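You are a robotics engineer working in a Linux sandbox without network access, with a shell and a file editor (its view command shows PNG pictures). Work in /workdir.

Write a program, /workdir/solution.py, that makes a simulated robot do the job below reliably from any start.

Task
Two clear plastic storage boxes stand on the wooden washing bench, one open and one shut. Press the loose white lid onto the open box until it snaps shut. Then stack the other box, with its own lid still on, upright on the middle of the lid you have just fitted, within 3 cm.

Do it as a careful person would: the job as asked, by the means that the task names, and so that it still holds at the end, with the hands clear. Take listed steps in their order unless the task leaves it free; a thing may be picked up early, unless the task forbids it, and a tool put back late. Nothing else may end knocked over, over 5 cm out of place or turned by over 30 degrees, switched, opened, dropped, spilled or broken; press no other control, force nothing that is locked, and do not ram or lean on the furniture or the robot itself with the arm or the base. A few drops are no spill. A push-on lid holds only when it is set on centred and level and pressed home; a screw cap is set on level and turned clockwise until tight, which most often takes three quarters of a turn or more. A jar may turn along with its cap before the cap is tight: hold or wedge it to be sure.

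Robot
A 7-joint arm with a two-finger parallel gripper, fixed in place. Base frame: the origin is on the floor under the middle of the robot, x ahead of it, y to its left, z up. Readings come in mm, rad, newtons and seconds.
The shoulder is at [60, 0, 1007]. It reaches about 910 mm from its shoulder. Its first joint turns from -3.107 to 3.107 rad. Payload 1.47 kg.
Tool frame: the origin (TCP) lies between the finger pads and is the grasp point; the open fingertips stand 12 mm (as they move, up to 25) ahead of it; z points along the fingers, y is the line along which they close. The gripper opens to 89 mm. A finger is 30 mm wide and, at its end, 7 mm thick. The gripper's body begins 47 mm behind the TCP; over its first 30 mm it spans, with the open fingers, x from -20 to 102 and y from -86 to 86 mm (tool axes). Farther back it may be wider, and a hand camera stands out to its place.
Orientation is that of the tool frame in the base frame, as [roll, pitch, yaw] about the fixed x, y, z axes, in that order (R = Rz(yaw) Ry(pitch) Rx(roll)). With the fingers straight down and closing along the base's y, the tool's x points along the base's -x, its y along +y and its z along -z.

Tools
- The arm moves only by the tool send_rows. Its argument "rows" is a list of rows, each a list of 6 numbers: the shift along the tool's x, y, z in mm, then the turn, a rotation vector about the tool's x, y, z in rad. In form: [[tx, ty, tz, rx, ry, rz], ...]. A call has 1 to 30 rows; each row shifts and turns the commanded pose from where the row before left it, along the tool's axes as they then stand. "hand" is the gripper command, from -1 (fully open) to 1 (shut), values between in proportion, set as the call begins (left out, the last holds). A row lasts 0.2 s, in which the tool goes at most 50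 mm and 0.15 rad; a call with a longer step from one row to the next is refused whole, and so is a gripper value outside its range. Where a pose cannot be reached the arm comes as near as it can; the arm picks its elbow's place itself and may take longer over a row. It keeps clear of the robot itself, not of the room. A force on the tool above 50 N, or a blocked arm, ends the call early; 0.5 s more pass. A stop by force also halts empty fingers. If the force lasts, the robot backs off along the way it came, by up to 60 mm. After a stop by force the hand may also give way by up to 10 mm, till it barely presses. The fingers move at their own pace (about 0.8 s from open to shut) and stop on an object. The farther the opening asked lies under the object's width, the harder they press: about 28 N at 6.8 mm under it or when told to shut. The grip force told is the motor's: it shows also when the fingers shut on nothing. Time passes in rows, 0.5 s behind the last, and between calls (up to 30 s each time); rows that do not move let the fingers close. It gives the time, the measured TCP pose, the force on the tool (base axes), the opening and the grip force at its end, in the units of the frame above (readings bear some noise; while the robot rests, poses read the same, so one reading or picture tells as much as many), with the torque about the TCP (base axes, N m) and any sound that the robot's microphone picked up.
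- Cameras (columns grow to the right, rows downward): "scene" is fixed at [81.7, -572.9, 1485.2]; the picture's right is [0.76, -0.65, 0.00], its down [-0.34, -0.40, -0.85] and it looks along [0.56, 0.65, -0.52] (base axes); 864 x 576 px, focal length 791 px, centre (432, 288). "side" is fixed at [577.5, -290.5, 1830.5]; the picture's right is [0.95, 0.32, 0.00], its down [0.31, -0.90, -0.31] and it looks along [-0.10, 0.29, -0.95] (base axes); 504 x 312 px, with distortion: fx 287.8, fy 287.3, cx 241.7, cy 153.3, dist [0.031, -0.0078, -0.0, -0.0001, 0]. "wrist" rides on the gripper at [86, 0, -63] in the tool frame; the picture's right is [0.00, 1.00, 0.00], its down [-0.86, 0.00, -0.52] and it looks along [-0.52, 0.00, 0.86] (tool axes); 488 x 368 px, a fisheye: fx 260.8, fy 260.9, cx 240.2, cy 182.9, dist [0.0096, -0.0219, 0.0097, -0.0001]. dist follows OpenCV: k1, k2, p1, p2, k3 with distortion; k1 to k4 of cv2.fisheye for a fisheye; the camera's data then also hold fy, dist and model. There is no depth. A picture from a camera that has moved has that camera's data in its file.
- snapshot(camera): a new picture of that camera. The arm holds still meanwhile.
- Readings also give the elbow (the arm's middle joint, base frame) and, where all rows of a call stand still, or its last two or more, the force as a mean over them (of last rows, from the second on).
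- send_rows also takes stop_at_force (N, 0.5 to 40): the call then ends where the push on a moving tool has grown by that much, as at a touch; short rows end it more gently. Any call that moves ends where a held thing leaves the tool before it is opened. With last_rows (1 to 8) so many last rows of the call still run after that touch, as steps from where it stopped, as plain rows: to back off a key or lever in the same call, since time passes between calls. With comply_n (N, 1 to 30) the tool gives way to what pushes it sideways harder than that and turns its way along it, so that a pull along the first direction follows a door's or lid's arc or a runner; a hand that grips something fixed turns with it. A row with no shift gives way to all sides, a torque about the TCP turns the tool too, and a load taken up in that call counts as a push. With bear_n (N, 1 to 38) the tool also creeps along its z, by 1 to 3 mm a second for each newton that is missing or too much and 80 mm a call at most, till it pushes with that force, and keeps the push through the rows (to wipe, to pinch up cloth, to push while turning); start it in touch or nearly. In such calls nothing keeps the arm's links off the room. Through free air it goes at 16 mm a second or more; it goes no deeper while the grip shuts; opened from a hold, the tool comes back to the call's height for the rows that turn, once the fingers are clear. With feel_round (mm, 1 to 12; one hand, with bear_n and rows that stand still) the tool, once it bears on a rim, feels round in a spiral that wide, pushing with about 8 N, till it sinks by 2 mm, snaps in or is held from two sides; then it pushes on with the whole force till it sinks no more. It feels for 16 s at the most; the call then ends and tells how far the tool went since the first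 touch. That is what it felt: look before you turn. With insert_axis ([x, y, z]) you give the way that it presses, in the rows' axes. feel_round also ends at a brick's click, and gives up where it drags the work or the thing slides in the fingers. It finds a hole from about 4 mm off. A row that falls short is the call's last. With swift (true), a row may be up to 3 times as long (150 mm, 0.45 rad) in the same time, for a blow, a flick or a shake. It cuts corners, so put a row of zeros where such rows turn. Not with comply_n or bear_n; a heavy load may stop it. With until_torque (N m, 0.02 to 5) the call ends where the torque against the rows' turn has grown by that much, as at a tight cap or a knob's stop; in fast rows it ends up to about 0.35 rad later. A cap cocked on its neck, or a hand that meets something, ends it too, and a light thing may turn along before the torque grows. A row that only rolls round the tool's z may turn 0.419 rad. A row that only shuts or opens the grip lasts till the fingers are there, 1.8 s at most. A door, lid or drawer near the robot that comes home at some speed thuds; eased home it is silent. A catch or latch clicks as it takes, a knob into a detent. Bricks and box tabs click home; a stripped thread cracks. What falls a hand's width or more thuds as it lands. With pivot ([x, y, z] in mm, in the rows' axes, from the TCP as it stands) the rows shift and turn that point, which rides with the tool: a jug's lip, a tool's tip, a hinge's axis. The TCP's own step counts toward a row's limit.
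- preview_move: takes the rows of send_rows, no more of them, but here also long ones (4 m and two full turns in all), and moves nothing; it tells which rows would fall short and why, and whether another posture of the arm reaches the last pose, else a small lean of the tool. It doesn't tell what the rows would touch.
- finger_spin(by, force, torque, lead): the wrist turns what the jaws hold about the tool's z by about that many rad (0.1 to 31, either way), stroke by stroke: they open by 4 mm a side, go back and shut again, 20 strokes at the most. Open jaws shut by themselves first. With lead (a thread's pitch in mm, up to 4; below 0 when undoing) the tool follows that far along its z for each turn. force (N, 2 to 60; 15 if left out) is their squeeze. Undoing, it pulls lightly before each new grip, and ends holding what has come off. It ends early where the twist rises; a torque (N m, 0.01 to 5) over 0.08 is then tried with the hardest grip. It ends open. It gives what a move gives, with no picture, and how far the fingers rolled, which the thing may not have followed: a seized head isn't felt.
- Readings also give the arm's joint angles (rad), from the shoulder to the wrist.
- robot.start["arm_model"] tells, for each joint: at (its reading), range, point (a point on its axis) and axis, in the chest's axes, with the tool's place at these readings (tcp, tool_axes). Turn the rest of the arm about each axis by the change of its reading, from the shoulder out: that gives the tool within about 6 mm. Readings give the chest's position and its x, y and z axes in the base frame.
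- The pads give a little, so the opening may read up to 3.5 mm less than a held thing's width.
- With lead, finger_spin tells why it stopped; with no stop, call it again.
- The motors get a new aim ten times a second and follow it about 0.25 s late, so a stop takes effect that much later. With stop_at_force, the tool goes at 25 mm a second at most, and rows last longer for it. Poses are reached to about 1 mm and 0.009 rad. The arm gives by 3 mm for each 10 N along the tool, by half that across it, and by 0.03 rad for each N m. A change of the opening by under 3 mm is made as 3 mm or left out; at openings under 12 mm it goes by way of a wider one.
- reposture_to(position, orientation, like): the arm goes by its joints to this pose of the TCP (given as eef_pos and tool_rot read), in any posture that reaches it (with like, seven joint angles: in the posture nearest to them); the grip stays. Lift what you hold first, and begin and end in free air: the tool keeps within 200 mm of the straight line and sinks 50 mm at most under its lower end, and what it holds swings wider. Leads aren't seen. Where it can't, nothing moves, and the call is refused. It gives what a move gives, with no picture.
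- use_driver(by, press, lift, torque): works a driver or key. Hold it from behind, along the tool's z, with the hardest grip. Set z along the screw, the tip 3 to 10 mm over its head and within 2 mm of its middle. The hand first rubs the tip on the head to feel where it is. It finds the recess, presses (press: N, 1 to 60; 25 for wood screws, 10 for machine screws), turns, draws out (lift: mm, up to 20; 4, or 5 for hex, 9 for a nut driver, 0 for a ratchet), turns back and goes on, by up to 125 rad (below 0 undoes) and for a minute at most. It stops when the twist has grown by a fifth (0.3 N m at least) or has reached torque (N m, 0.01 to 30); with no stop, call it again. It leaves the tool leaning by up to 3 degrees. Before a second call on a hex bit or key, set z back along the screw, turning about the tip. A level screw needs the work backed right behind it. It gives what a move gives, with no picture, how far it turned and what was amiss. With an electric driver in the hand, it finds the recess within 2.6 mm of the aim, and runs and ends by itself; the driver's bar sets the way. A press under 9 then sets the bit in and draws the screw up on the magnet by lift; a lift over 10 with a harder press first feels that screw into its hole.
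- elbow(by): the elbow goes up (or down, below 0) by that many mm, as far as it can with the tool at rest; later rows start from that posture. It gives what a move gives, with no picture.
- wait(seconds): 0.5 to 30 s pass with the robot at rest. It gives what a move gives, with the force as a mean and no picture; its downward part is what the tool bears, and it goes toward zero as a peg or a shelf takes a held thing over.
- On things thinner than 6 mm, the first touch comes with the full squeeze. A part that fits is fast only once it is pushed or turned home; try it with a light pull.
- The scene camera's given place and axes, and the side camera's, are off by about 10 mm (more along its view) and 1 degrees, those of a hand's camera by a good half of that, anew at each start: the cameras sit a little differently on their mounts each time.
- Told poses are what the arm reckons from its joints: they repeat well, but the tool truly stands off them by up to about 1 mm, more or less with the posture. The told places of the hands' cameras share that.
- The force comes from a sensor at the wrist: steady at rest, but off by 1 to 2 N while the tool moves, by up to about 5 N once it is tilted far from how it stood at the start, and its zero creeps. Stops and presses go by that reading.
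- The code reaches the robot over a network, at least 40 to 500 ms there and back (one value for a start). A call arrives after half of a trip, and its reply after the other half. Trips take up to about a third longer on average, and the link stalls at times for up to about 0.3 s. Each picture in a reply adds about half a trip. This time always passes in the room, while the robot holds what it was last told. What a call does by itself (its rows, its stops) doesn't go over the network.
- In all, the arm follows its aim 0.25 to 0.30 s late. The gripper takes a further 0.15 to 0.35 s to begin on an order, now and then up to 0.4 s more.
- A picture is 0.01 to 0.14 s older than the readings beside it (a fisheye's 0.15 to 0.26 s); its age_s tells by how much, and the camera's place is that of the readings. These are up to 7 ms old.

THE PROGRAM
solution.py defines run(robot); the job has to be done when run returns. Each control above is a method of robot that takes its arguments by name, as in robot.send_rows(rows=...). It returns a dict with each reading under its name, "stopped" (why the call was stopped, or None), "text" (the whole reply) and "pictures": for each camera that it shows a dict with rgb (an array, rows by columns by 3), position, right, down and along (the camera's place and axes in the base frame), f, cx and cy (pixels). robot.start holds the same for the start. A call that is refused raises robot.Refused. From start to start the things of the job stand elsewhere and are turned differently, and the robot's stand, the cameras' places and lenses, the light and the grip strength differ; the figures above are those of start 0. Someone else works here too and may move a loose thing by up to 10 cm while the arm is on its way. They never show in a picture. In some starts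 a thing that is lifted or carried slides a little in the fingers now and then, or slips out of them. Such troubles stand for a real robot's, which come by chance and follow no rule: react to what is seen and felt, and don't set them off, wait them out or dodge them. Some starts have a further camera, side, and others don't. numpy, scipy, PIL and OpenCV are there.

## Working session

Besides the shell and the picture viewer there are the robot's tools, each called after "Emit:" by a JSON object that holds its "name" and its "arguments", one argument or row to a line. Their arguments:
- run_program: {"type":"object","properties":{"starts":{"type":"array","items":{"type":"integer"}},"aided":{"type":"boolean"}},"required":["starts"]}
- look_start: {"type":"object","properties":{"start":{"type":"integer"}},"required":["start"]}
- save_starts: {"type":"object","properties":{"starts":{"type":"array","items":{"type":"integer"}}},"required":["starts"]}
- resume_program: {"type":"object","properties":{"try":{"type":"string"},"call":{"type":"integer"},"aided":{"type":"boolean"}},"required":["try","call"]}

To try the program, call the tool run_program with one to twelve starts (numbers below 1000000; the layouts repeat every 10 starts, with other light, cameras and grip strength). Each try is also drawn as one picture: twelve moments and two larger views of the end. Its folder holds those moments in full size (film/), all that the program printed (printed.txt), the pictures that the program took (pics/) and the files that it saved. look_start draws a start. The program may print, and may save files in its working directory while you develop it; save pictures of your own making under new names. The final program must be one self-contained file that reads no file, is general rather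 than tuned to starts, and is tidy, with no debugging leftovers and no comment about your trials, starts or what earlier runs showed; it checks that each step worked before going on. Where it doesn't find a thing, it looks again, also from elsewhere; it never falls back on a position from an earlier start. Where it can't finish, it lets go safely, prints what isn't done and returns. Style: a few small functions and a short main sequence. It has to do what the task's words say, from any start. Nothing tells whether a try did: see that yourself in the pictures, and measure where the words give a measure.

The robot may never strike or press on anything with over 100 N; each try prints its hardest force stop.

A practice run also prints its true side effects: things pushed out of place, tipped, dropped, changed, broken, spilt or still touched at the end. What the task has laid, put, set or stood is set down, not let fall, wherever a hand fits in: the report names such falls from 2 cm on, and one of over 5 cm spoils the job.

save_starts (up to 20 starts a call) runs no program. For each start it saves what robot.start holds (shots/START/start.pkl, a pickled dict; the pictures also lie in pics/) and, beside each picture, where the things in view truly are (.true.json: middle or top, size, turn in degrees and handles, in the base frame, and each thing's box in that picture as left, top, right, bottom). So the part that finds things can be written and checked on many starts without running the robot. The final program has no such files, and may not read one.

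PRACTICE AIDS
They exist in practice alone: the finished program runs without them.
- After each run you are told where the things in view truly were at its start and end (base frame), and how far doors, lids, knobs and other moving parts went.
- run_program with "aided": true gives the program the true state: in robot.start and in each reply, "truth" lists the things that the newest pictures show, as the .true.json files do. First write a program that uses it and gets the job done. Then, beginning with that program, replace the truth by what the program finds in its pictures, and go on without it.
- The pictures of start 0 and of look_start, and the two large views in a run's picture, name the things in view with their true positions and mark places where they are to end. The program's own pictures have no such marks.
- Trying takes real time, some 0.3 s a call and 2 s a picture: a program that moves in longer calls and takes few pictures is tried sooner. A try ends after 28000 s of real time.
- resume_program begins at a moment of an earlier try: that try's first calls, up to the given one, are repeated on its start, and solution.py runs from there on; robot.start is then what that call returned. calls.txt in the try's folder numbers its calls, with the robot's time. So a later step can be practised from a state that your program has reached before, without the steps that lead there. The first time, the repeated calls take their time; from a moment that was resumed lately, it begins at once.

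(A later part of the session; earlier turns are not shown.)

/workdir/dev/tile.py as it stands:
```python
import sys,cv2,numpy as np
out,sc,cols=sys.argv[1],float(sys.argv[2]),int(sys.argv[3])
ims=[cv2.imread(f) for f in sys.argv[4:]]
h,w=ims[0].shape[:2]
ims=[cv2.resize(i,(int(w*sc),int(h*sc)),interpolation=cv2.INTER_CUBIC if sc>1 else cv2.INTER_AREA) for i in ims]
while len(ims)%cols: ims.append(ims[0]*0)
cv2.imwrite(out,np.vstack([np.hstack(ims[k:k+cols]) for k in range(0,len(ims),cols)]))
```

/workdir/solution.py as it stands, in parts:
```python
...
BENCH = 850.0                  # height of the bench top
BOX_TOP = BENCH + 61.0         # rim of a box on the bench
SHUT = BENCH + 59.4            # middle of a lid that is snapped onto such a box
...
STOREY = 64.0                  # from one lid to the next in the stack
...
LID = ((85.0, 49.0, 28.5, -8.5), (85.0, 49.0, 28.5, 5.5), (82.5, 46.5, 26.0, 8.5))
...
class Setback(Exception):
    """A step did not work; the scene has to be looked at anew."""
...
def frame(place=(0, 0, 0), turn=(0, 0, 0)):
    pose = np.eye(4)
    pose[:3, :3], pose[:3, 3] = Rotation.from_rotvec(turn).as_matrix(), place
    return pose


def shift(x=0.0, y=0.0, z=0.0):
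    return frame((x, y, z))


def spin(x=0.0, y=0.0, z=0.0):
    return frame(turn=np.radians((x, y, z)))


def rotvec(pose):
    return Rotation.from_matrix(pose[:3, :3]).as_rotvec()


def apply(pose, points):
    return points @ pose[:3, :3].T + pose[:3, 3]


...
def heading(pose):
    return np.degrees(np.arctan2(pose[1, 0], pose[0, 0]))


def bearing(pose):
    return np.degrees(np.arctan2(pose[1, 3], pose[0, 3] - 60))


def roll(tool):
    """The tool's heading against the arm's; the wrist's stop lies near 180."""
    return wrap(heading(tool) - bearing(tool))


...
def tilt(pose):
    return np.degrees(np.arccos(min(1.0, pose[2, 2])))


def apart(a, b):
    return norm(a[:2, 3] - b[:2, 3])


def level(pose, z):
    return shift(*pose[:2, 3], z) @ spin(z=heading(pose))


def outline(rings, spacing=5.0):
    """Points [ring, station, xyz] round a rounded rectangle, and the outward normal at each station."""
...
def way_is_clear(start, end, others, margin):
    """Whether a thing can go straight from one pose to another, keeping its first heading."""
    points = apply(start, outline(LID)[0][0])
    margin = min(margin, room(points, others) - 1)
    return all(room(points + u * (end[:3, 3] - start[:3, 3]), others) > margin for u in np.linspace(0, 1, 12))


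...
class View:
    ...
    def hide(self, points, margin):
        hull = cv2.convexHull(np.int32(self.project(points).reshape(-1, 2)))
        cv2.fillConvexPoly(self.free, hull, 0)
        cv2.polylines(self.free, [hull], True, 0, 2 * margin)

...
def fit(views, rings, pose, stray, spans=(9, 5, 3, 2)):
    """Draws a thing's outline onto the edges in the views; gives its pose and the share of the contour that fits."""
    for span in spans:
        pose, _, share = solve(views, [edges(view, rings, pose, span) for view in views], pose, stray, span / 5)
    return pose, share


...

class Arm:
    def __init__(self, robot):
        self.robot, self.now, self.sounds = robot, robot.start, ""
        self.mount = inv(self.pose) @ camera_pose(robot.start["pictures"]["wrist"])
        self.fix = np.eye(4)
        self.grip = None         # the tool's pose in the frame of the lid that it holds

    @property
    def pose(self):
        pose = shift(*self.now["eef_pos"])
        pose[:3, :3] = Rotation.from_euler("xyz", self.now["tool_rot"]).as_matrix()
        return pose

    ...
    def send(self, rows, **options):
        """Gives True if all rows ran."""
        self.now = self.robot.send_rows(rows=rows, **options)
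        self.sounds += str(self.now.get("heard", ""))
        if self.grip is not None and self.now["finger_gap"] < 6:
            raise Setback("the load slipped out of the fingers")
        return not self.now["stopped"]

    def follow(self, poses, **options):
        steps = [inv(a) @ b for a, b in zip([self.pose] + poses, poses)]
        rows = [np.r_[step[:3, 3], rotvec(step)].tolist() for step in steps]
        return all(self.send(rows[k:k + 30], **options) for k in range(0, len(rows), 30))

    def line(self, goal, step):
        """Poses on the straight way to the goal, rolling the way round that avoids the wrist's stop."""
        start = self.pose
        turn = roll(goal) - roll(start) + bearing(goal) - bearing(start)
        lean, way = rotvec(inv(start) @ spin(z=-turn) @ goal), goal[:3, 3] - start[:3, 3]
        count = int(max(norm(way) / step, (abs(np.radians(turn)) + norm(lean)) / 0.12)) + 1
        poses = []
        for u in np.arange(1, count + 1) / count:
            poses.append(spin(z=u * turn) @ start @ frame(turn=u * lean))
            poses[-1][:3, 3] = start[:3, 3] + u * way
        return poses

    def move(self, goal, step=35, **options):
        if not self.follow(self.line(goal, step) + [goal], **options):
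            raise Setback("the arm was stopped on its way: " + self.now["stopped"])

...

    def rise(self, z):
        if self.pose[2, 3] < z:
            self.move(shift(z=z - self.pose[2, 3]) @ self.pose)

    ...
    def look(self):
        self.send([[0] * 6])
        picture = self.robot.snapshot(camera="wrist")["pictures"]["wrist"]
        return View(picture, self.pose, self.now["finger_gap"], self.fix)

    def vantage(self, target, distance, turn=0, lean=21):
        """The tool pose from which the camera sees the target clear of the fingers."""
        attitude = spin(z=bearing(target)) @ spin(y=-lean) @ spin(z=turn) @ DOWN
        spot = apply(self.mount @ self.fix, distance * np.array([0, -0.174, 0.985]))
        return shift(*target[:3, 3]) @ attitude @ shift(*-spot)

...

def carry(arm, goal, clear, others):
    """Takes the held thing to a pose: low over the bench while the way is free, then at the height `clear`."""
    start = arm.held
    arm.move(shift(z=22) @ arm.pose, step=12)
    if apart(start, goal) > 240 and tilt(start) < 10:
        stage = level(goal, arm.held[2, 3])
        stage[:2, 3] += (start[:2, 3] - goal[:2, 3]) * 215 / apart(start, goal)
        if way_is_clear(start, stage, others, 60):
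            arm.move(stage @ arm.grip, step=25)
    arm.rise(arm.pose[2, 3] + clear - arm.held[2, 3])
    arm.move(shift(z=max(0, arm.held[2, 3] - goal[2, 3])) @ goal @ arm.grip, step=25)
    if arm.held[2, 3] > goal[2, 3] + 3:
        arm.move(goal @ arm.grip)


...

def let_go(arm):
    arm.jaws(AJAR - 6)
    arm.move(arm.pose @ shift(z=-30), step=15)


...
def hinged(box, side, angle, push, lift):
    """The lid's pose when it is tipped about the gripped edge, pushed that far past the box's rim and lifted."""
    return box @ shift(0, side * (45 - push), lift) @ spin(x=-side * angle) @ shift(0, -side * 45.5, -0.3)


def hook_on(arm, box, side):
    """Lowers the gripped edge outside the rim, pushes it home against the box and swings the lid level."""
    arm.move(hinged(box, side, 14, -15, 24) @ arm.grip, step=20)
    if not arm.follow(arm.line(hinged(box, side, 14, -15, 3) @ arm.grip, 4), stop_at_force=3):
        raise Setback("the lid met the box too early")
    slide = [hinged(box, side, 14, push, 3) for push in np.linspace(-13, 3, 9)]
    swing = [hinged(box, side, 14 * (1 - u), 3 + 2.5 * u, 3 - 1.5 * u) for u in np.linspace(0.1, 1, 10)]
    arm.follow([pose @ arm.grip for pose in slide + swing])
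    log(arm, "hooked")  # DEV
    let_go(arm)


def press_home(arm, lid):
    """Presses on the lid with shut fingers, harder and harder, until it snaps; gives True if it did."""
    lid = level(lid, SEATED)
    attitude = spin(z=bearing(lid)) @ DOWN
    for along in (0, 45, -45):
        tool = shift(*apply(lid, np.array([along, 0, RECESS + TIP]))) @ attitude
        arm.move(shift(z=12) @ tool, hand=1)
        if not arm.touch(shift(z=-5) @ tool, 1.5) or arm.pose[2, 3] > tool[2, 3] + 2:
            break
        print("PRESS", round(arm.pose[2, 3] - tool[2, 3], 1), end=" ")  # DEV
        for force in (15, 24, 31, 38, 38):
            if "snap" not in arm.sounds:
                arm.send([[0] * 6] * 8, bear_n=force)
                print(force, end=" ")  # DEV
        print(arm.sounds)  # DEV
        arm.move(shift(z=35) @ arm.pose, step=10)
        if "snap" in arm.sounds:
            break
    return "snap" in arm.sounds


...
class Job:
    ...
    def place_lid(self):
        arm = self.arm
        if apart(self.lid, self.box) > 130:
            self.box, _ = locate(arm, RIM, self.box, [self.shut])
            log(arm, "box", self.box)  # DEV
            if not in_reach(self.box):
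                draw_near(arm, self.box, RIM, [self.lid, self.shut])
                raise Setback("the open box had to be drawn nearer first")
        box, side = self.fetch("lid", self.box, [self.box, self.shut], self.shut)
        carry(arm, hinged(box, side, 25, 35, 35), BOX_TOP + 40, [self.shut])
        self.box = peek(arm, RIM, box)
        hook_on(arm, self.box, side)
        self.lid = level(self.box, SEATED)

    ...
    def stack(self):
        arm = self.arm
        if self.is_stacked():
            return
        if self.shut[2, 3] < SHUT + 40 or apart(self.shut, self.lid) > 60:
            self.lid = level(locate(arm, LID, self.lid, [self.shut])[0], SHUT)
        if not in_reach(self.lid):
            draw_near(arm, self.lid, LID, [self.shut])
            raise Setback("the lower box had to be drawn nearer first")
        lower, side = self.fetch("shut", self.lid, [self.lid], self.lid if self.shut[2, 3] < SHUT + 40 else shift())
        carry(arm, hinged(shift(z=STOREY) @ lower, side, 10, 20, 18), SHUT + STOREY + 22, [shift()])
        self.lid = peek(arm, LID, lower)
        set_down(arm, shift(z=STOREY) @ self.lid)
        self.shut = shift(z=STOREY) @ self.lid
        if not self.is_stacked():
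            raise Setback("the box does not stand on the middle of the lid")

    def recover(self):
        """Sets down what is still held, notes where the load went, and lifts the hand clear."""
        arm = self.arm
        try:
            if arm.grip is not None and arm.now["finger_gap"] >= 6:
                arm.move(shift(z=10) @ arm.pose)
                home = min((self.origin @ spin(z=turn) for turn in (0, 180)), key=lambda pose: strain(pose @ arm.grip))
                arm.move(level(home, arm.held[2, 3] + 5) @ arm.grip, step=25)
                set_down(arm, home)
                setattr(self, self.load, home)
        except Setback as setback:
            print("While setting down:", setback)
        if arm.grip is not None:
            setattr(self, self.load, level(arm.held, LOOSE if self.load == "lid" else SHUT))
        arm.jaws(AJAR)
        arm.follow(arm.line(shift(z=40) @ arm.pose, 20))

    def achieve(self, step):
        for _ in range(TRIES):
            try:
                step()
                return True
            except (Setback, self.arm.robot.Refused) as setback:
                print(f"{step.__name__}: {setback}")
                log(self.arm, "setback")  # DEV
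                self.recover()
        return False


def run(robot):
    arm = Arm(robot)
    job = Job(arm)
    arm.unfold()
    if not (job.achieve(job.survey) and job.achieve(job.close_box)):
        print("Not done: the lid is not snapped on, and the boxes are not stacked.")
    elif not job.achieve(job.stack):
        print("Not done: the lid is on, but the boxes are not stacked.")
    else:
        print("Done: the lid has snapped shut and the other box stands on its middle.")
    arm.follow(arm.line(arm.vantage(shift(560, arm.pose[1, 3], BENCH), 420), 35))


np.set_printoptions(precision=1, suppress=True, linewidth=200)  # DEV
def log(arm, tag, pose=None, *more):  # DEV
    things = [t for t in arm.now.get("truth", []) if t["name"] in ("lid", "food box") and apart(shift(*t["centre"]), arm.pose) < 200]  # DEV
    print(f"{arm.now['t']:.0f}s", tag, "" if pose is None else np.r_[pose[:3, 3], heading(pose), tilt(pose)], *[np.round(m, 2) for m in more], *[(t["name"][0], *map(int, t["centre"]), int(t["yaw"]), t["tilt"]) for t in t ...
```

View /workdir/runs/011_start0/film.png

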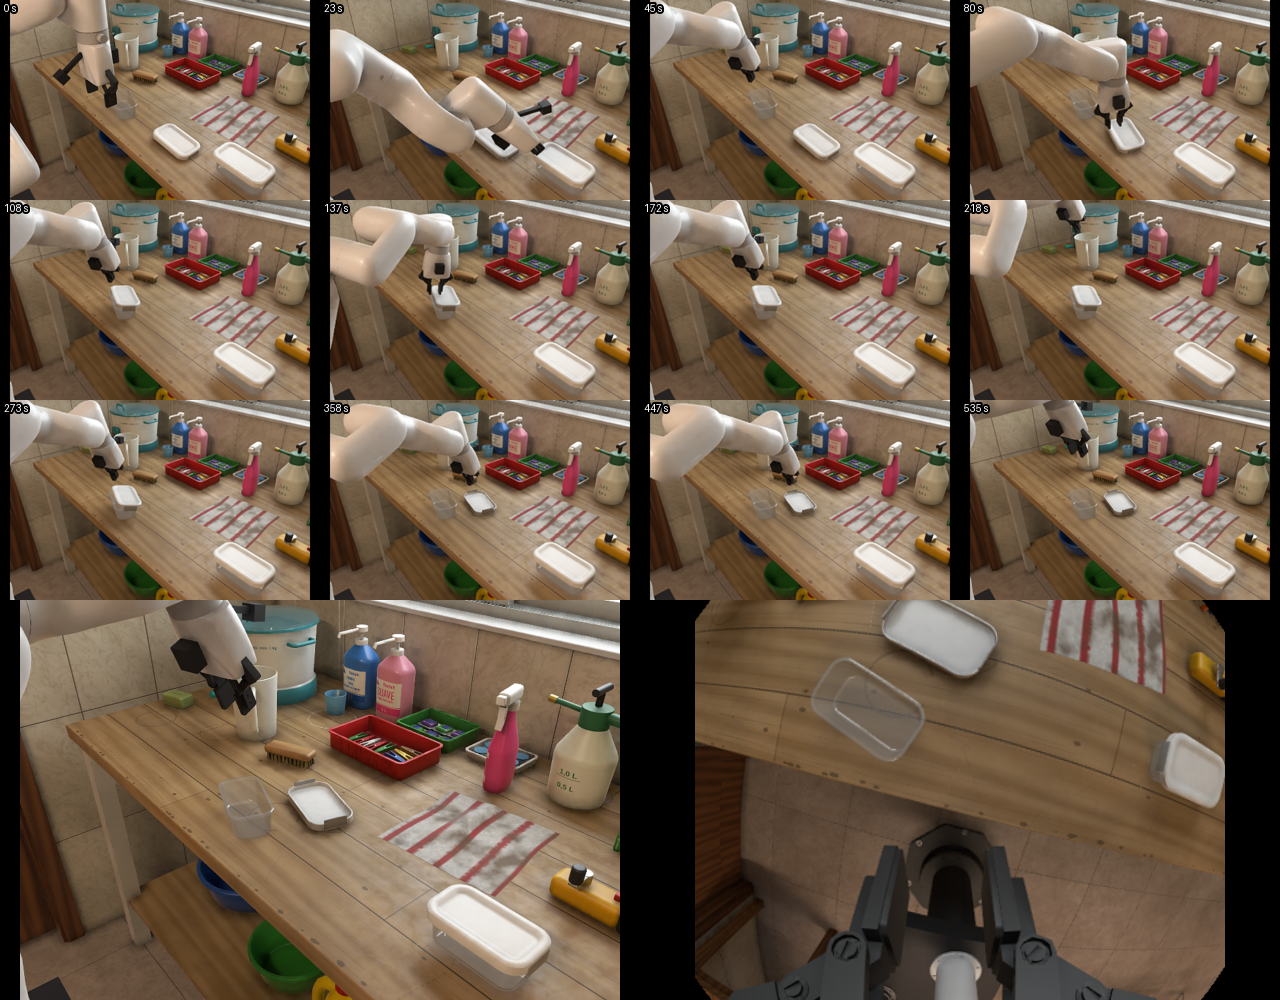

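```bash
cd /workdir && grep snapshot runs/011_start1/calls.txt | head -22 | tr '\n' ';'; echo; ls runs/011_start1/pics/*.png | head -24 | xargs -n1 basename | tr '\n' ' '; cat runs/011_start1/pics/$(ls runs/011_start1/pics | grep wrist.json | sed -n 5p)
```

```text
4 6.6 s snapshot;7 10.7 s snapshot;10 13.9 s snapshot;13 19.3 s snapshot;16 25.2 s snapshot;20 32.4 s snapshot;23 37.7 s snapshot;26 42.2 s snapshot;29 46.6 s snapshot;32 49.5 s snapshot;35 53.6 s snapshot;38 59.4 s snapshot;46 72.5 s snapshot;58 94.2 s snapshot;61 98.1 s snapshot;64 104.1 s snapshot;72 117.5 s snapshot;84 139.0 s snapshot;87 142.9 s snapshot;90 148.8 s snapshot;98 162.0 s snapshot;107 178.6 s snapshot;
000_scene.png 000_side.png 000_wrist.png 005_wrist.png 009_wrist.png 012_wrist.png 016_wrist.png 020_wrist.png 025_wrist.png 029_wrist.png 033_wrist.png 036_wrist.png 040_wrist.png 043_wrist.png 048_wrist.png 058_wrist.png 074_wrist.png 077_wrist.png 081_wrist.png 091_wrist.png 106_wrist.png 109_wrist.png 113_wrist.png 122_wrist.png {"position": [496.6, -338.9, 1090.3], "right": [-0.9427, 0.1692, -0.2876], "down": [0.0417, 0.9148, 0.4017], "along": [0.3312, 0.3667, -0.8694], "f": 260.8, "cx": 240.2, "cy": 182.9, "fy": 260.9, "dist": [0.0096, -0.0219, 0.0097, -0.0001], "model": "fisheye", "age_s": 0.226}
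```

```bash
cd /workdir && ls runs/011_start0/pics/*wrist.png | sed -n 12,19p | xargs -n1 basename | tr '\n' ' '; python3 dev/tile.py dev/o.png 1.5 2 runs/011_start1/pics/048_wrist.png runs/011_start1/pics/058_wrist.png runs/011_start0/pics/047_wrist.png $(ls runs/011_start0/pics/*wrist.png | sed -n 17p)
```

```text
043_wrist.png 047_wrist.png 061_wrist.png 064_wrist.png 068_wrist.png 078_wrist.png 089_wrist.png 095_wrist.png 
```

View /workdir/dev/o.png

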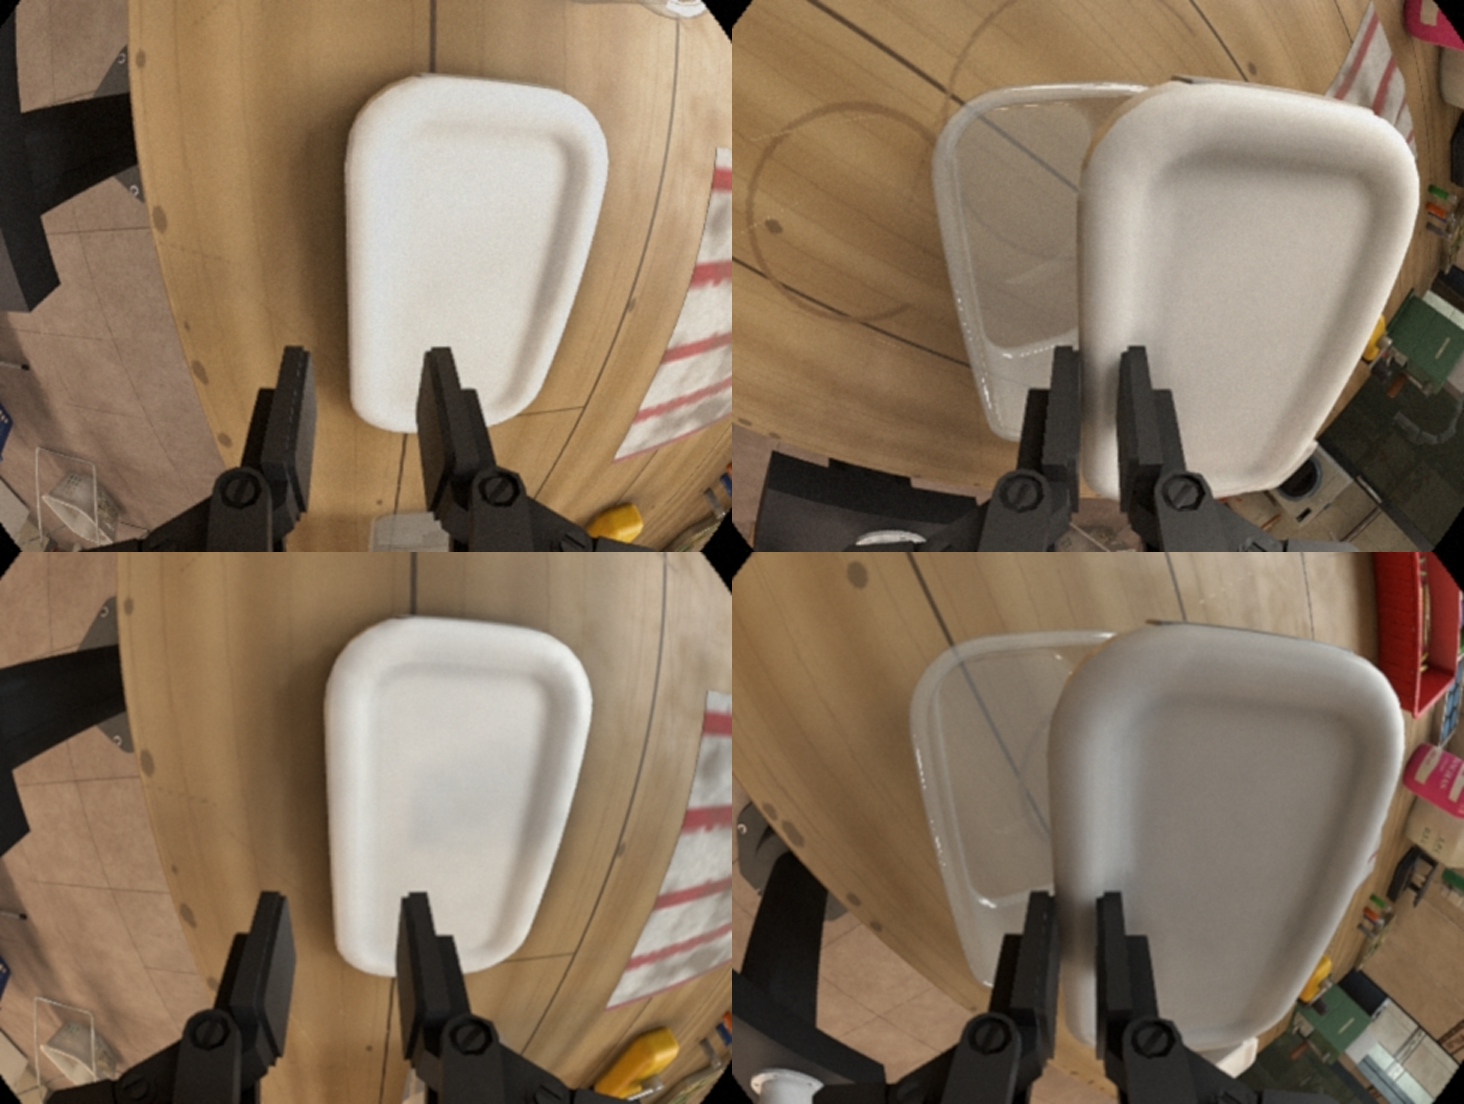

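```bash
cd /workdir && for r in 002 003 004 005 006 007 008 009; do echo "== $r $(wc -l < runs/${r}_start0/calls.txt) calls, $(tail -1 runs/${r}_start0/calls.txt)"; cut -c1-170 runs/${r}_start0/printed.txt | head -14; done; ls runs/011_start0
```

```text
== 002 15 calls, 15 28.6 s snapshot
dict_keys(['stopped', 'text', 't', 'eef_pos', 'tool_rot', 'force', 'moment', 'finger_gap', 'grip_force', 'joint angles', 'elbow', 'chest position', 'chest axes', 'truth',
[{'name': 'food box', 'centre': [588.0, 264.0, 880.0], 'size': [162.0, 90.0, 61.0], 'yaw': -111.0, 'tilt': 0, 'foot_top_z': [850.0, 911.0]}, {'name': 'food box', 'centre'
t: 1.4
eef_pos: [499.6, -30.3, 1049.8]
tool_rot: [3.141, -0.004, 3.14]
force: [-0.1, -0.4, -0.1]
moment: [0.03, -0.01, 0.0]
finger_gap: 88.8
grip_force: 0.0
joint angles: [-1.799, -0.899, 1.161, 1.878, 0.805, 1.682, 2.419]
elbow: [155.9, 200.0, 1206.1]
joints allow a turn about the tool's z of: [0.873, -5.934]
chest position: [0.1, -0.0, 1007.2]
chest axes: [[1.0, 0.0, 0.0], [0.0, 1.0, 0.0001], [0.0, -0.0001, 1.0]]
== 003 54 calls, 54 78.2 s snapshot
 t 3.7 p [568.9 -30.5 924.5] r [-3.14  1.02 -3.14] F [ 0.   0.  -0.4] M [-0.01 -0.05  0.  ] gap 88.8 g 0.0 stop None []
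 t 9.8 p [ 568.8 -270.7  936.2] r [3.13 1.03 3.13] F [ 0.1 -0.1 -0.2] M [ 0.   -0.03  0.02] gap 88.8 g 0.1 stop None []
 t 17.4 p [538.8 263.  962.7] r [-3.14  1.03 -3.14] F [ 0.   0.1 -0.2] M [-0.02 -0.03 -0.01] gap 88.8 g 0.0 stop None []
probe 520 -150 t 30.6 p [ 520.3 -149.7  874.5] r [ 3.14 -0.   -1.57] F [-0.1 -0.3  0.2] M [ 0.03 -0.01  0.01] gap 0.0 g 23.0 stop stopped in row 15: the force on the tool
probe 649 -270 t 37.7 p [ 649.2 -269.3  938.3] r [-3.14 -0.01 -1.57] F [-0.4  0.1  0.6] M [ 0.   -0.03  0.01] gap 0.0 g 22.3 stop stopped in row 8: the force on the tool 
probe 629 -270 t 42.0 p [ 629.  -270.6  938.2] r [ 3.14  0.   -1.57] F [-0.3  0.   0.4] M [ 0.   -0.02  0.  ] gap 0.0 g 21.9 stop stopped in row 8: the force on the tool 
probe 625 -270 t 46.0 p [ 625.  -269.8  938.5] r [-3.14  0.01 -1.57] F [0.3 0.2 0.5] M [0.02 0.01 0.01] gap 0.0 g 22.7 stop stopped in row 8: the force on the tool change
probe 621 -270 t 50.1 p [ 621.8 -271.1  938.3] r [-3.14 -0.   -1.57] F [-0.3 -0.1  0.5] M [0.03 0.01 0.01] gap 0.0 g 22.0 stop stopped in row 8: the force on the tool cha
probe 617 -270 t 53.8 p [ 616.6 -268.9  941.9] r [ 3.14  0.   -1.57] F [ 0.  -0.1  0.3] M [ 0.02 -0.01  0.01] gap 0.0 g 23.1 stop stopped in row 6: the force on the tool 
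probe 613 -270 t 57.3 p [ 613.2 -269.2  942.3] r [ 3.14  0.   -1.57] F [-0.1  0.3  0.6] M [0.01 0.04 0.  ] gap 0.0 g 22.9 stop stopped in row 6: the force on the tool cha
probe 607 -270 t 60.9 p [ 607.1 -270.1  942.2] r [-3.14 -0.   -1.57] F [-0.2 -0.2  0.3] M [0.05 0.   0.01] gap 0.0 g 23.1 stop stopped in row 6: the force on the tool cha
probe 601 -270 t 64.8 p [ 600.7 -269.8  942.1] r [-3.14 -0.   -1.57] F [-0.4 -0.1  0.5] M [ 0.05 -0.01  0.01] gap 0.0 g 22.3 stop stopped in row 7: the force on the tool 
probe 597 -270 t 68.4 p [ 597.2 -269.7  942.2] r [ 3.14  0.   -1.58] F [-0.4  0.1  0.5] M [ 0.04 -0.02  0.01] gap 0.0 g 22.7 stop stopped in row 6: the force on the tool 
probe 610 -30 t 77.1 p [610.5 -29.9 893.4] r [ 3.14  0.   -1.58] F [-0.1 -0.2  0.6] M [ 0.01 -0.03  0.  ] gap 0.0 g 22.2 stop stopped in row 11: the force on the tool cha
== 004 32 calls, 32 40.0 s snapshot
above t 3.5 p [567.6 -30.9 931.9] r [-3.14  0.05 -1.57] F [ 0.  -0.2  0.2] M [0.   0.01 0.01] gap 29.9 g 0.0 stop  []
touch t 6.5 p [567.6 -31.9 893.3] r [ 3.14  0.06 -1.57] F [-0.2  0.   0.2] M [-0.02 -0.04  0.  ] gap 29.9 g 0.0 stop stopped in row 8: the force on the tool  []
     [('f', [588.0, 264.0, 880.0], -111.0, 0), ('f', [649.0, -270.0, 880.0], -90.0, 0), ('l', [610.0, -31.0, 863.0], -90.0, 3), ('l', [649.0, -270.0, 909.0], -90.0, 0)]
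shut t 8.0 p [567.6 -31.8 893.5] r [ 3.14  0.06 -1.57] F [0.1 0.1 0.6] M [-0.03 -0.03  0.02] gap 12.0 g 28.3 stop  []
     [('f', [588.0, 264.0, 880.0], -111.0, 0), ('f', [649.0, -270.0, 880.0], -90.0, 0), ('l', [610.0, -30.0, 863.0], -90.0, 3), ('l', [649.0, -270.0, 909.0], -90.0, 0)]
t: 8.0
eef_pos: [567.6, -31.8, 893.5]
tool_rot: [3.138, 0.058, -1.569]
force: [0.1, 0.1, 0.6]
mean force: [0.03, 0.02, 0.43]
moment: [-0.03, -0.03, 0.02]
finger_gap: 12.0
grip_force: 28.3
joint angles: [-2.101, -0.614, 1.831, 1.951, 0.721, 1.147, 0.995]
== 005 58 calls, 58 88.0 s snapshot
touch t 48.0 p [587.5 264.3 939.5] r [ 3.14 -0.   -1.93] F [ 0.  -0.1  0.5] M [0.01 0.02 0.  ] gap 0.0 g 22.2 stop stopped in row 2: the force on the tool  []
     [('f', [588.0, 264.0, 880.0], -111.0, 0), ('f', [649.0, -270.0, 880.0], -90.0, 0), ('l', [588.0, 264.0, 911.0], -111.0, 0)]
bear 15 t 50.2 p [588.3 264.4 939. ] r [-3.14  0.   -1.94] F [-2.   0.1 14.8] M [-0.02  0.05  0.04] gap 0.0 g 22.4 stop  []
     [('f', [588.0, 264.0, 880.0], -111.0, 0), ('f', [649.0, -270.0, 880.0], -90.0, 0), ('l', [589.0, 264.0, 910.0], -111.0, 0)]
['mean force: [-2.02, -0.14, 13.09]', "joints allow a turn about the tool's z of: [1.222, -5.411]"] ['stopped', 'text', 't', 'eef_pos', 'tool_rot', 'force', 'mean force',
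bear 20 t 52.5 p [588.4 264.4 938.9] r [-3.14  0.   -1.94] F [-4.2  0.  19.7] M [-0.03  0.12  0.03] gap 0.0 g 22.4 stop  []
     [('f', [588.0, 264.0, 880.0], -111.0, 0), ('f', [649.0, -270.0, 880.0], -90.0, 0), ('l', [589.0, 264.0, 910.0], -111.0, 0)]
['mean force: [-4.25, -0.09, 19.36]', "joints allow a turn about the tool's z of: [1.222, -5.411]"] ['stopped', 'text', 't', 'eef_pos', 'tool_rot', 'force', 'mean force',
bear 25 t 54.8 p [588.5 264.3 938.8] r [-3.14  0.   -1.94] F [-6.8 -0.3 25.8] M [-0.05  0.19  0.03] gap 0.0 g 21.7 stop  []
     [('f', [588.0, 264.0, 880.0], -111.0, 0), ('f', [649.0, -270.0, 880.0], -90.0, 0), ('l', [589.0, 264.0, 910.0], -111.0, 0)]
['mean force: [-6.38, -0.31, 24.61]', "joints allow a turn about the tool's z of: [1.222, -5.411]"] ['stopped', 'text', 't', 'eef_pos', 'tool_rot', 'force', 'mean force',
bear 30 t 57.1 p [588.5 264.  937.9] r [-3.14  0.   -1.94] F [-7.8 -0.3 29.2] M [-0.09  0.21  0.01] gap 0.0 g 21.3 stop  ['heard: snap']
     [('f', [589.0, 264.0, 880.0], -111.0, 0), ('f', [649.0, -270.0, 880.0], -90.0, 0), ('l', [589.0, 264.0, 909.0], -111.0, 0)]
['mean force: [-7.86, -0.32, 28.86]', "joints allow a turn about the tool's z of: [1.222, -5.411]", 'heard: snap'] ['stopped', 'text', 't', 'eef_pos', 'tool_rot', 'force'
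== 006 107 calls, 107 148.2 s send_rows
(0, 0, 0) dp [ 0.17 -0.61  9.  ] [0.2, 0.0, -0.3] [-0.01, 0.03, 0.01] 12.0 [([588.0, 264.0, 880.0], -111.0, 0), ([588.0, 264.0, 918.0], -111.0, 0)]
(1, 0, 0) dp [ 0.25 -0.09 10.2 ] [0.0, -0.2, 0.4] [0.05, -0.06, -0.01] 12.0 [([588.0, 264.0, 880.0], -111.0, 0), ([589.0, 264.0, 919.0], -111.0, 0)]
(2, 0, 0) dp [ 0.14 -0.17  9.9 ] [0.1, 0.0, 0.4] [0.02, -0.02, 0.01] 12.0 [([588.0, 264.0, 880.0], -111.0, 0), ([590.0, 264.0, 919.0], -111.0, 0)]
(3, 0, 0) dp [-0.02  0.15 10.  ] [0.2, -0.2, 0.2] [0.05, 0.0, 0.01] 12.0 [([588.0, 264.0, 880.0], -111.0, 0), ([591.0, 264.0, 919.0], -111.0, 0)]
(-1, 0, 0) dp [ 0.43 -0.36  9.3 ] [-0.2, -0.1, -0.4] [0.01, -0.03, 0.01] 12.0 [([588.0, 264.0, 880.0], -111.0, 0), ([587.0, 265.0, 919.0], -111.0, 1)]
(-2, 0, 0) dp [-0.23  0.61  8.9 ] [0.0, -0.2, 0.2] [-0.04, 0.03, 0.0] 12.0 [([587.0, 264.0, 880.0], -111.0, 0), ([586.0, 266.0, 919.0], -111.0, 1)]
(-3, 0, 0) dp [-0.04 -0.34  9.1 ] [-0.4, -0.2, 0.2] [0.0, -0.05, 0.01] 12.0 [([587.0, 264.0, 880.0], -111.0, 0), ([585.0, 265.0, 919.0], -111.0, 1)]
(0, 1, 0) dp [ 0.69  0.09 10.2 ] [-0.3, -0.6, 0.5] [0.09, 0.0, 0.02] 12.0 [([587.0, 264.0, 880.0], -111.0, 0), ([589.0, 265.0, 920.0], -111.0, 1)]
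(0, 2, 0) dp [ 0.06 -0.08  9.9 ] [-0.3, -0.3, 0.3] [0.04, -0.02, 0.01] 12.0 [([587.0, 264.0, 880.0], -111.0, 0), ([589.0, 267.0, 919.0], -111.0, 1)]
(0, 3, 0) dp [ 0.44 -0.4  10.  ] [-0.2, -0.3, 0.0] [0.04, -0.01, 0.01] 12.0 [([587.0, 264.0, 880.0], -111.0, 0), ([589.0, 267.0, 919.0], -111.0, 0)]
(0, -1, 0) dp [ 0.17  0.39 10.1 ] [-0.6, -0.3, 0.8] [0.06, -0.03, 0.02] 12.0 [([588.0, 264.0, 880.0], -110.0, 0), ([588.0, 264.0, 919.0], -111.0, 1)]
(0, -2, 0) dp [-0.88 -0.62  9.4 ] [-0.1, -0.2, 0.0] [0.06, -0.01, 0.01] 12.0 [([587.0, 263.0, 880.0], -111.0, 0), ([586.0, 263.0, 919.0], -111.0, 0)]
(0, -3, 0) dp [-0.21  0.31  9.6 ] [-0.1, -0.2, -0.5] [0.03, 0.0, 0.0] 12.0 [([587.0, 263.0, 880.0], -111.0, 0), ([587.0, 263.0, 919.0], -111.0, 1)]
(0, 0, 1) dp [ 0.66  0.31 13.  ] [-0.5, -0.3, 2.8] [-0.02, -0.01, 0.01] 0.0 [([587.0, 263.0, 880.0], -111.0, 0), ([592.0, 265.0, 919.0], -109.0, 0)]
== 007 81 calls, 81 171.3 s send_rows
(0, 0, 0) h -3.1 [0.1, -0.1, 0.0] 0.0 [([588.0, 264.0, 880.0], -111.0, 0)]
(2, 0, 0) h -2.9 [0.0, 0.0, 0.0] 0.0 [([588.0, 264.0, 880.0], -111.0, 0)]
(-2, 0, 0) h -3.3 [0.0, 0.1, 0.0] 0.0 [([588.0, 264.0, 880.0], -111.0, 0)]
(0, 2, 0) h -3.2 [0.1, -0.3, 0.0] 0.0 [([588.0, 264.0, 880.0], -111.0, 0)]
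(0, -2, 0) h -3.4 [-0.2, -0.2, -0.2] 0.0 [([588.0, 264.0, 880.0], -111.0, 0)]
(0, 4, 0) h -3.2 [0.0, 0.0, 0.0] 0.0 [([588.0, 264.0, 880.0], -111.0, 0)]
(0, -4, 0) h -3.4 [-0.1, -0.1, -0.1] 0.0 [([588.0, 264.0, 880.0], -111.0, 0)]
(0, 0, 2) h -2.9 [-0.1, -0.1, -0.4] 0.0 [([588.0, 264.0, 880.0], -111.0, 0)]
(0, 0, -2) h -2.8 [0.2, 0.2, -0.4] 0.0 [([588.0, 264.0, 880.0], -111.0, 0)]
(2, 3, 2) h -3.1 [0.0, 0.1, -0.3] 0.0 [([588.0, 264.0, 880.0], -111.0, 0)]
(-2, -3, 2) h -2.4 [0.0, -0.1, -0.2] 0.0 [([588.0, 264.0, 880.0], -111.0, 0)]
(2, -3, -2) h -3.4 [0.0, 0.0, -0.2] 0.0 [([588.0, 264.0, 880.0], -111.0, 0)]
(-2, 3, -2) h -2.9 [0.1, 0.1, 0.0] 0.0 [([588.0, 264.0, 880.0], -111.0, 0)]
(0, 0, 4) h -3.0 [-0.2, 0.1, -0.2] 0.0 [([588.0, 264.0, 880.0], -111.0, 0)]
== 008 81 calls, 81 168.5 s send_rows
 t 16.1 p [549.6 280.  965.4] r [-3.14  0.   -1.94] F [-0.1 -0.3 -0.3] M [ 0.03 -0.01  0.01] gap 12.0 g 28.0 stop  []
(0, 0, 0) h 0.0 [0.2, -0.1, -0.3] 12.0 [([593.0, 261.0, 880.0], -111.0, 0), ([593.0, 261.0, 911.0], -111.0, 0)]
(2, 0, 0) h 0.1 [-0.1, -0.1, -0.5] 12.0 [([600.0, 258.0, 880.0], -111.0, 0), ([600.0, 258.0, 911.0], -111.0, 1)]
(-2, 0, 0) h 0.1 [0.0, -0.1, -0.4] 12.0 [([603.0, 256.0, 880.0], -111.0, 0), ([603.0, 256.0, 911.0], -111.0, 1)]
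(0, 2, 0) h 0.7 [-0.3, -0.2, -0.2] 0.0 [([604.0, 255.0, 880.0], -112.0, 0), ([595.0, 259.0, 915.0], -112.0, 10)]
(0, -2, 0) h -0.5 [0.1, -0.2, -0.2] 0.0 [([604.0, 255.0, 880.0], -112.0, 0), ([595.0, 259.0, 915.0], -112.0, 10)]
(0, 4, 0) h -0.3 [0.1, -0.1, -0.1] 0.0 [([604.0, 255.0, 880.0], -112.0, 0), ([595.0, 259.0, 915.0], -112.0, 10)]
(0, -4, 0) h -0.3 [-0.4, 0.0, -0.2] 0.0 [([604.0, 255.0, 880.0], -112.0, 0), ([595.0, 259.0, 915.0], -112.0, 10)]
(0, 0, 2) h -0.5 [0.0, 0.0, 0.0] 0.0 [([604.0, 255.0, 880.0], -112.0, 0), ([594.0, 259.0, 915.0], -112.0, 10)]
(0, 0, -2) h -0.3 [-0.3, 0.0, -0.4] 0.0 [([604.0, 255.0, 880.0], -112.0, 0), ([595.0, 259.0, 915.0], -112.0, 10)]
(2, 3, 2) h -0.2 [-0.1, 0.0, -0.3] 0.0 [([604.0, 255.0, 880.0], -112.0, 0), ([595.0, 259.0, 915.0], -112.0, 10)]
(-2, -3, 2) h -0.7 [-0.2, 0.0, -0.6] 0.0 [([604.0, 255.0, 880.0], -112.0, 0), ([595.0, 258.0, 915.0], -112.0, 10)]
(2, -3, -2) h -0.1 [0.1, 0.1, -0.1] 0.0 [([604.0, 255.0, 880.0], -112.0, 0), ([596.0, 259.0, 915.0], -112.0, 10)]
(-2, 3, -2) h -1.0 [0.0, -0.1, -0.2] 0.0 [([604.0, 255.0, 880.0], -112.0, 0), ([595.0, 259.0, 915.0], -112.0, 10)]
== 009 47 calls, 47 86.5 s send_rows
(0, 2, 0) 12.0 [([593.0, 264.0, 913.0], -111.0, 1)] [([593.0, 263.0, 880.0], -111.0, 0), ([593.0, 263.0, 911.0], -111.0, 0)]
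(0, -2, 0) 12.0 [([599.0, 260.0, 914.0], -111.0, 2)] [([599.0, 260.0, 880.0], -111.0, 0), ([599.0, 260.0, 911.0], -111.0, 0)]
(0, 4, 0) 12.0 [([606.0, 262.0, 916.0], -111.0, 3)] [([605.0, 262.0, 880.0], -111.0, 0), ([605.0, 262.0, 911.0], -111.0, 0)]
(0, -4, 0) 12.0 [([608.0, 254.0, 919.0], -111.0, 6)] [([616.0, 251.0, 880.0], -117.0, 0), ([607.0, 255.0, 919.0], -111.0, 11)]
lost
calls.txt
film
film.png
pics
printed.txt
solution.py
```

```bash
cd /workdir && python3 - <<'EOF'
s=open('solution.py').read()
def rep(a,b,new):
    global s
    i=s.index(a); j=s.index(b,i); s=s[:i]+new+s[j:]
rep("    def line(self, goal, step):","    def rise(self",'''    def move(self, *goals, step=35, **options):
        if not self.follow(route(self.pose, goals, step) + [goals[-1]] * 2, **options):
            raise Setback("the arm was stopped on its way: " + self.now["stopped"])

    def touch(self, goal, force=1.0):
        """Creeps towards the goal; gives True if it met something on the way."""
        return not self.follow(route(self.pose, [goal], 1.2), stop_at_force=force)

''')
s=s.replace('''class Arm:
''','''def route(start, goals, step):
    """Tool poses on the straight ways through the goals, rolling the way round that avoids the wrist's stop."""
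    poses = []
    for begin, end in zip([start, *goals], goals):
        turn = roll(end) - roll(begin) + bearing(end) - bearing(begin)
        lean, way = rotvec(inv(begin) @ spin(z=-turn) @ end), end[:3, 3] - begin[:3, 3]
        count = int(max(norm(way) / step, (abs(np.radians(turn)) + norm(lean)) / 0.12)) + 1
        for u in np.arange(1, count + 1) / count:
            poses.append(spin(z=u * turn) @ begin @ frame(turn=u * lean))
            poses[-1][:3, 3] = begin[:3, 3] + u * way
    return poses


class Arm:
''')
s=s.replace('''        self.send([[0] * 6])
        picture = self.robot.snapshot(camera="wrist")["pictures"]["wrist"]
''','''        picture = self.robot.snapshot(camera="wrist")["pictures"]["wrist"]
        dump(self, picture)  # DEV
''')
rep("def carry(","def let_go(",'''def carry(arm, goal, others):
    """Takes the held thing low over the bench while the way is free, then up and level across to the goal."""
    way = [shift(z=15) @ arm.held]
    start = way[0]
    if apart(start, goal) > 240 and tilt(start) < 10:
        stage = level(goal, start[2, 3])
        stage[:2, 3] += (start[:2, 3] - goal[:2, 3]) * 215 / apart(start, goal)
        if way_is_clear(start, stage, others, 60):
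            way.append(stage)
    height = max(goal[2, 3], start[2, 3] + 1.5 * tilt(start))
    way += [shift(z=height - way[-1][2, 3]) @ way[-1]] * 2 + [level(goal, height), goal]
    arm.move(*[pose @ arm.grip for pose in way], step=25)


def peek(arm, rings, target):
    """With the load held a little aside over the target: finds where the target is now."""
    view = arm.look()
    view.hide(apply(arm.held, outline(LID)[0]), 4)
    seen, share = fit([view], rings, target, (4, 4, 0.5, 0.01, 0.01, 0.5), (7, 5, 3, 2))
    log(arm, "peek", seen, share, (inv(target) @ seen)[:3, 3], heading(inv(target) @ seen))  # DEV
    if share < 0.7 or apart(seen, target) > 5:
        raise Setback("the box is no longer where it was")
    return level(seen, target[2, 3])


''')
rep("def hook_on(","def press_home(",'''def hook_on(arm, box, side):
    """Lowers the gripped edge outside the rim, pushes it home against the box and swings the lid level."""
    arm.move(hinged(box, side, 14, -15, 24) @ arm.grip, step=20)
    lower = [hinged(box, side, 14, -15, lift) for lift in (17, 11, 6, 3, 3)]
    slide = [hinged(box, side, 14, push, 3) for push in np.linspace(-13, 3, 9)]
    swing = [hinged(box, side, 14 * (1 - u), 3 + 2.5 * u, 3 - 1.5 * u) for u in np.linspace(0.1, 1, 10)]
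    arm.follow([pose @ arm.grip for pose in lower + slide + swing])
    log(arm, "hooked")  # DEV
    let_go(arm)


''')
s=s.replace("carry(arm, hinged(box, side, 25, 35, 35), BOX_TOP + 40, [self.shut])","carry(arm, box @ shift(0, -25 * side, 30), [self.shut])")
s=s.replace("carry(arm, hinged(shift(z=STOREY) @ lower, side, 10, 20, 18), SHUT + STOREY + 22, [shift()])","carry(arm, lower @ shift(0, -28 * side, STOREY + 18), [shift()])")
s=s.replace("arm.follow(arm.line(shift(z=40) @ arm.pose, 20))","arm.follow(route(arm.pose, [shift(z=40) @ arm.pose], 20))")
s=s.replace("arm.follow(arm.line(arm.vantage(shift(560, arm.pose[1, 3], BENCH), 420), 35))","arm.follow(route(arm.pose, [arm.vantage(shift(560, arm.pose[1, 3], BENCH), 420)], 35))\n    print('\\n' * 3, 'END', *SUM)  # DEV")
s=s.replace('''                print(f"{step.__name__}: {setback}")
''','''                print(f"{step.__name__}: {setback}")
                SUM.append(f"[{step.__name__[0:2]} {self.arm.now['t']:.0f}s {str(setback)[:34]}]")  # DEV
''')
s=s[:s.index("np.set_printoptions")]+'''np.set_printoptions(precision=1, suppress=True, linewidth=200)  # DEV
SUM = []  # DEV
def dump(arm, picture):  # DEV
    import pickle  # DEV
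    pickle.dump(dict(pic=picture, pose=arm.pose, gap=arm.now["finger_gap"], fix=arm.fix, grip=arm.grip, truth=arm.now.get("truth"), t=arm.now["t"]), open(f"v{arm.now['t']:06.1f}.pkl", "wb"))  # DEV
def log(arm, tag, pose=None, *more):  # DEV
    things = [t for t in arm.now.get("truth", []) if t["name"] in ("lid", "food box") and apart(shift(*t["centre"]), arm.pose) < 200]  # DEV
    print(f"{arm.now['t']:.0f}s", tag, "" if pose is None else np.r_[pose[:3, 3], heading(pose), tilt(pose)], *[np.round(m, 2) for m in more], *[(t["name"][0], *map(int, t["centre"]), int(t["yaw"]), t["tilt"]) for t in things], file=LOG, flush=True)  # DEV
LOG = open("log.txt", "w")  # DEV
def note(*a, **k): print(*a, **k, file=LOG, flush=True)  # DEV
'''
import re
s=re.sub(r'print\((.*)  # DEV',lambda m: m.group(0) if ('END' in m.group(0) or 'file=LOG' in m.group(0)) else 'note('+m.group(1)+'  # DEV',s)
s=s.replace('''                print(f"{step.__name__}: {setback}")
                SUM.append(f"[{step.__name__[0:2]} {self.arm.now['t']:.0f}s {str(setback)[:34]}]")  # DEV
''','''                print(f"{step.__name__}: {setback}")
                note(f"{step.__name__}: {setback}")  # DEV
''').replace("\n    print('\\n' * 3, 'END', *SUM)  # DEV","").replace("SUM = []  # DEV\n","")
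open('solution.py','w').write(s)
EOF
grep -n "arm.line\|self.line\|# DEV" solution.py | cut -c1-150; python3 -m pyflakes solution.py 2>/dev/null; rm -f log.txt
```

```text
364:        dump(self, picture)  # DEV
451:    note("CAL", fix[:3, 3], np.degrees(rotvec(fix)), share)  # DEV
522:    log(arm, "pick", lid, share)  # DEV
527:    note("GRIP", round(depth, 1), arm.now["finger_gap"], arm.now["grip_force"])  # DEV
553:    log(arm, "peek", seen, share, (inv(target) @ seen)[:3, 3], heading(inv(target) @ seen))  # DEV
569:    note("SET", round(arm.held[2, 3] - place[2, 3], 1))  # DEV
585:    log(arm, "hooked")  # DEV
598:        note("PRESS", round(arm.pose[2, 3] - tool[2, 3], 1), end=" ")  # DEV
602:                note(force, end=" ")  # DEV
603:        note(arm.sounds)  # DEV
629:        log(self.arm, "found " + name, lid)  # DEV
643:            log(arm, "box", self.box)  # DEV
657:        log(self.arm, "seated?", self.lid)  # DEV
674:        log(self.arm, "stacked?", top)  # DEV
721:                note(f"{step.__name__}: {setback}")  # DEV
722:                log(self.arm, "setback")  # DEV
740:np.set_printoptions(precision=1, suppress=True, linewidth=200)  # DEV
741:def dump(arm, picture):  # DEV
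742:    import pickle  # DEV
743:    pickle.dump(dict(pic=picture, pose=arm.pose, gap=arm.now["finger_gap"], fix=arm.fix, grip=arm.grip, truth=arm.now.get("truth"), t=arm.now["t"]
744:def log(arm, tag, pose=None, *more):  # DEV
745:    things = [t for t in arm.now.get("truth", []) if t["name"] in ("lid", "food box") and apart(shift(*t["centre"]), arm.pose) < 200]  # DEV
746:    print(f"{arm.now['t']:.0f}s", tag, "" if pose is None else np.r_[pose[:3, 3], heading(pose), tilt(pose)], *[np.round(m, 2) for m in more], *[(
747:LOG = open("log.txt", "w")  # DEV
748:def note(*a, **k): print(*a, **k, file=LOG, flush=True)  # DEV
```

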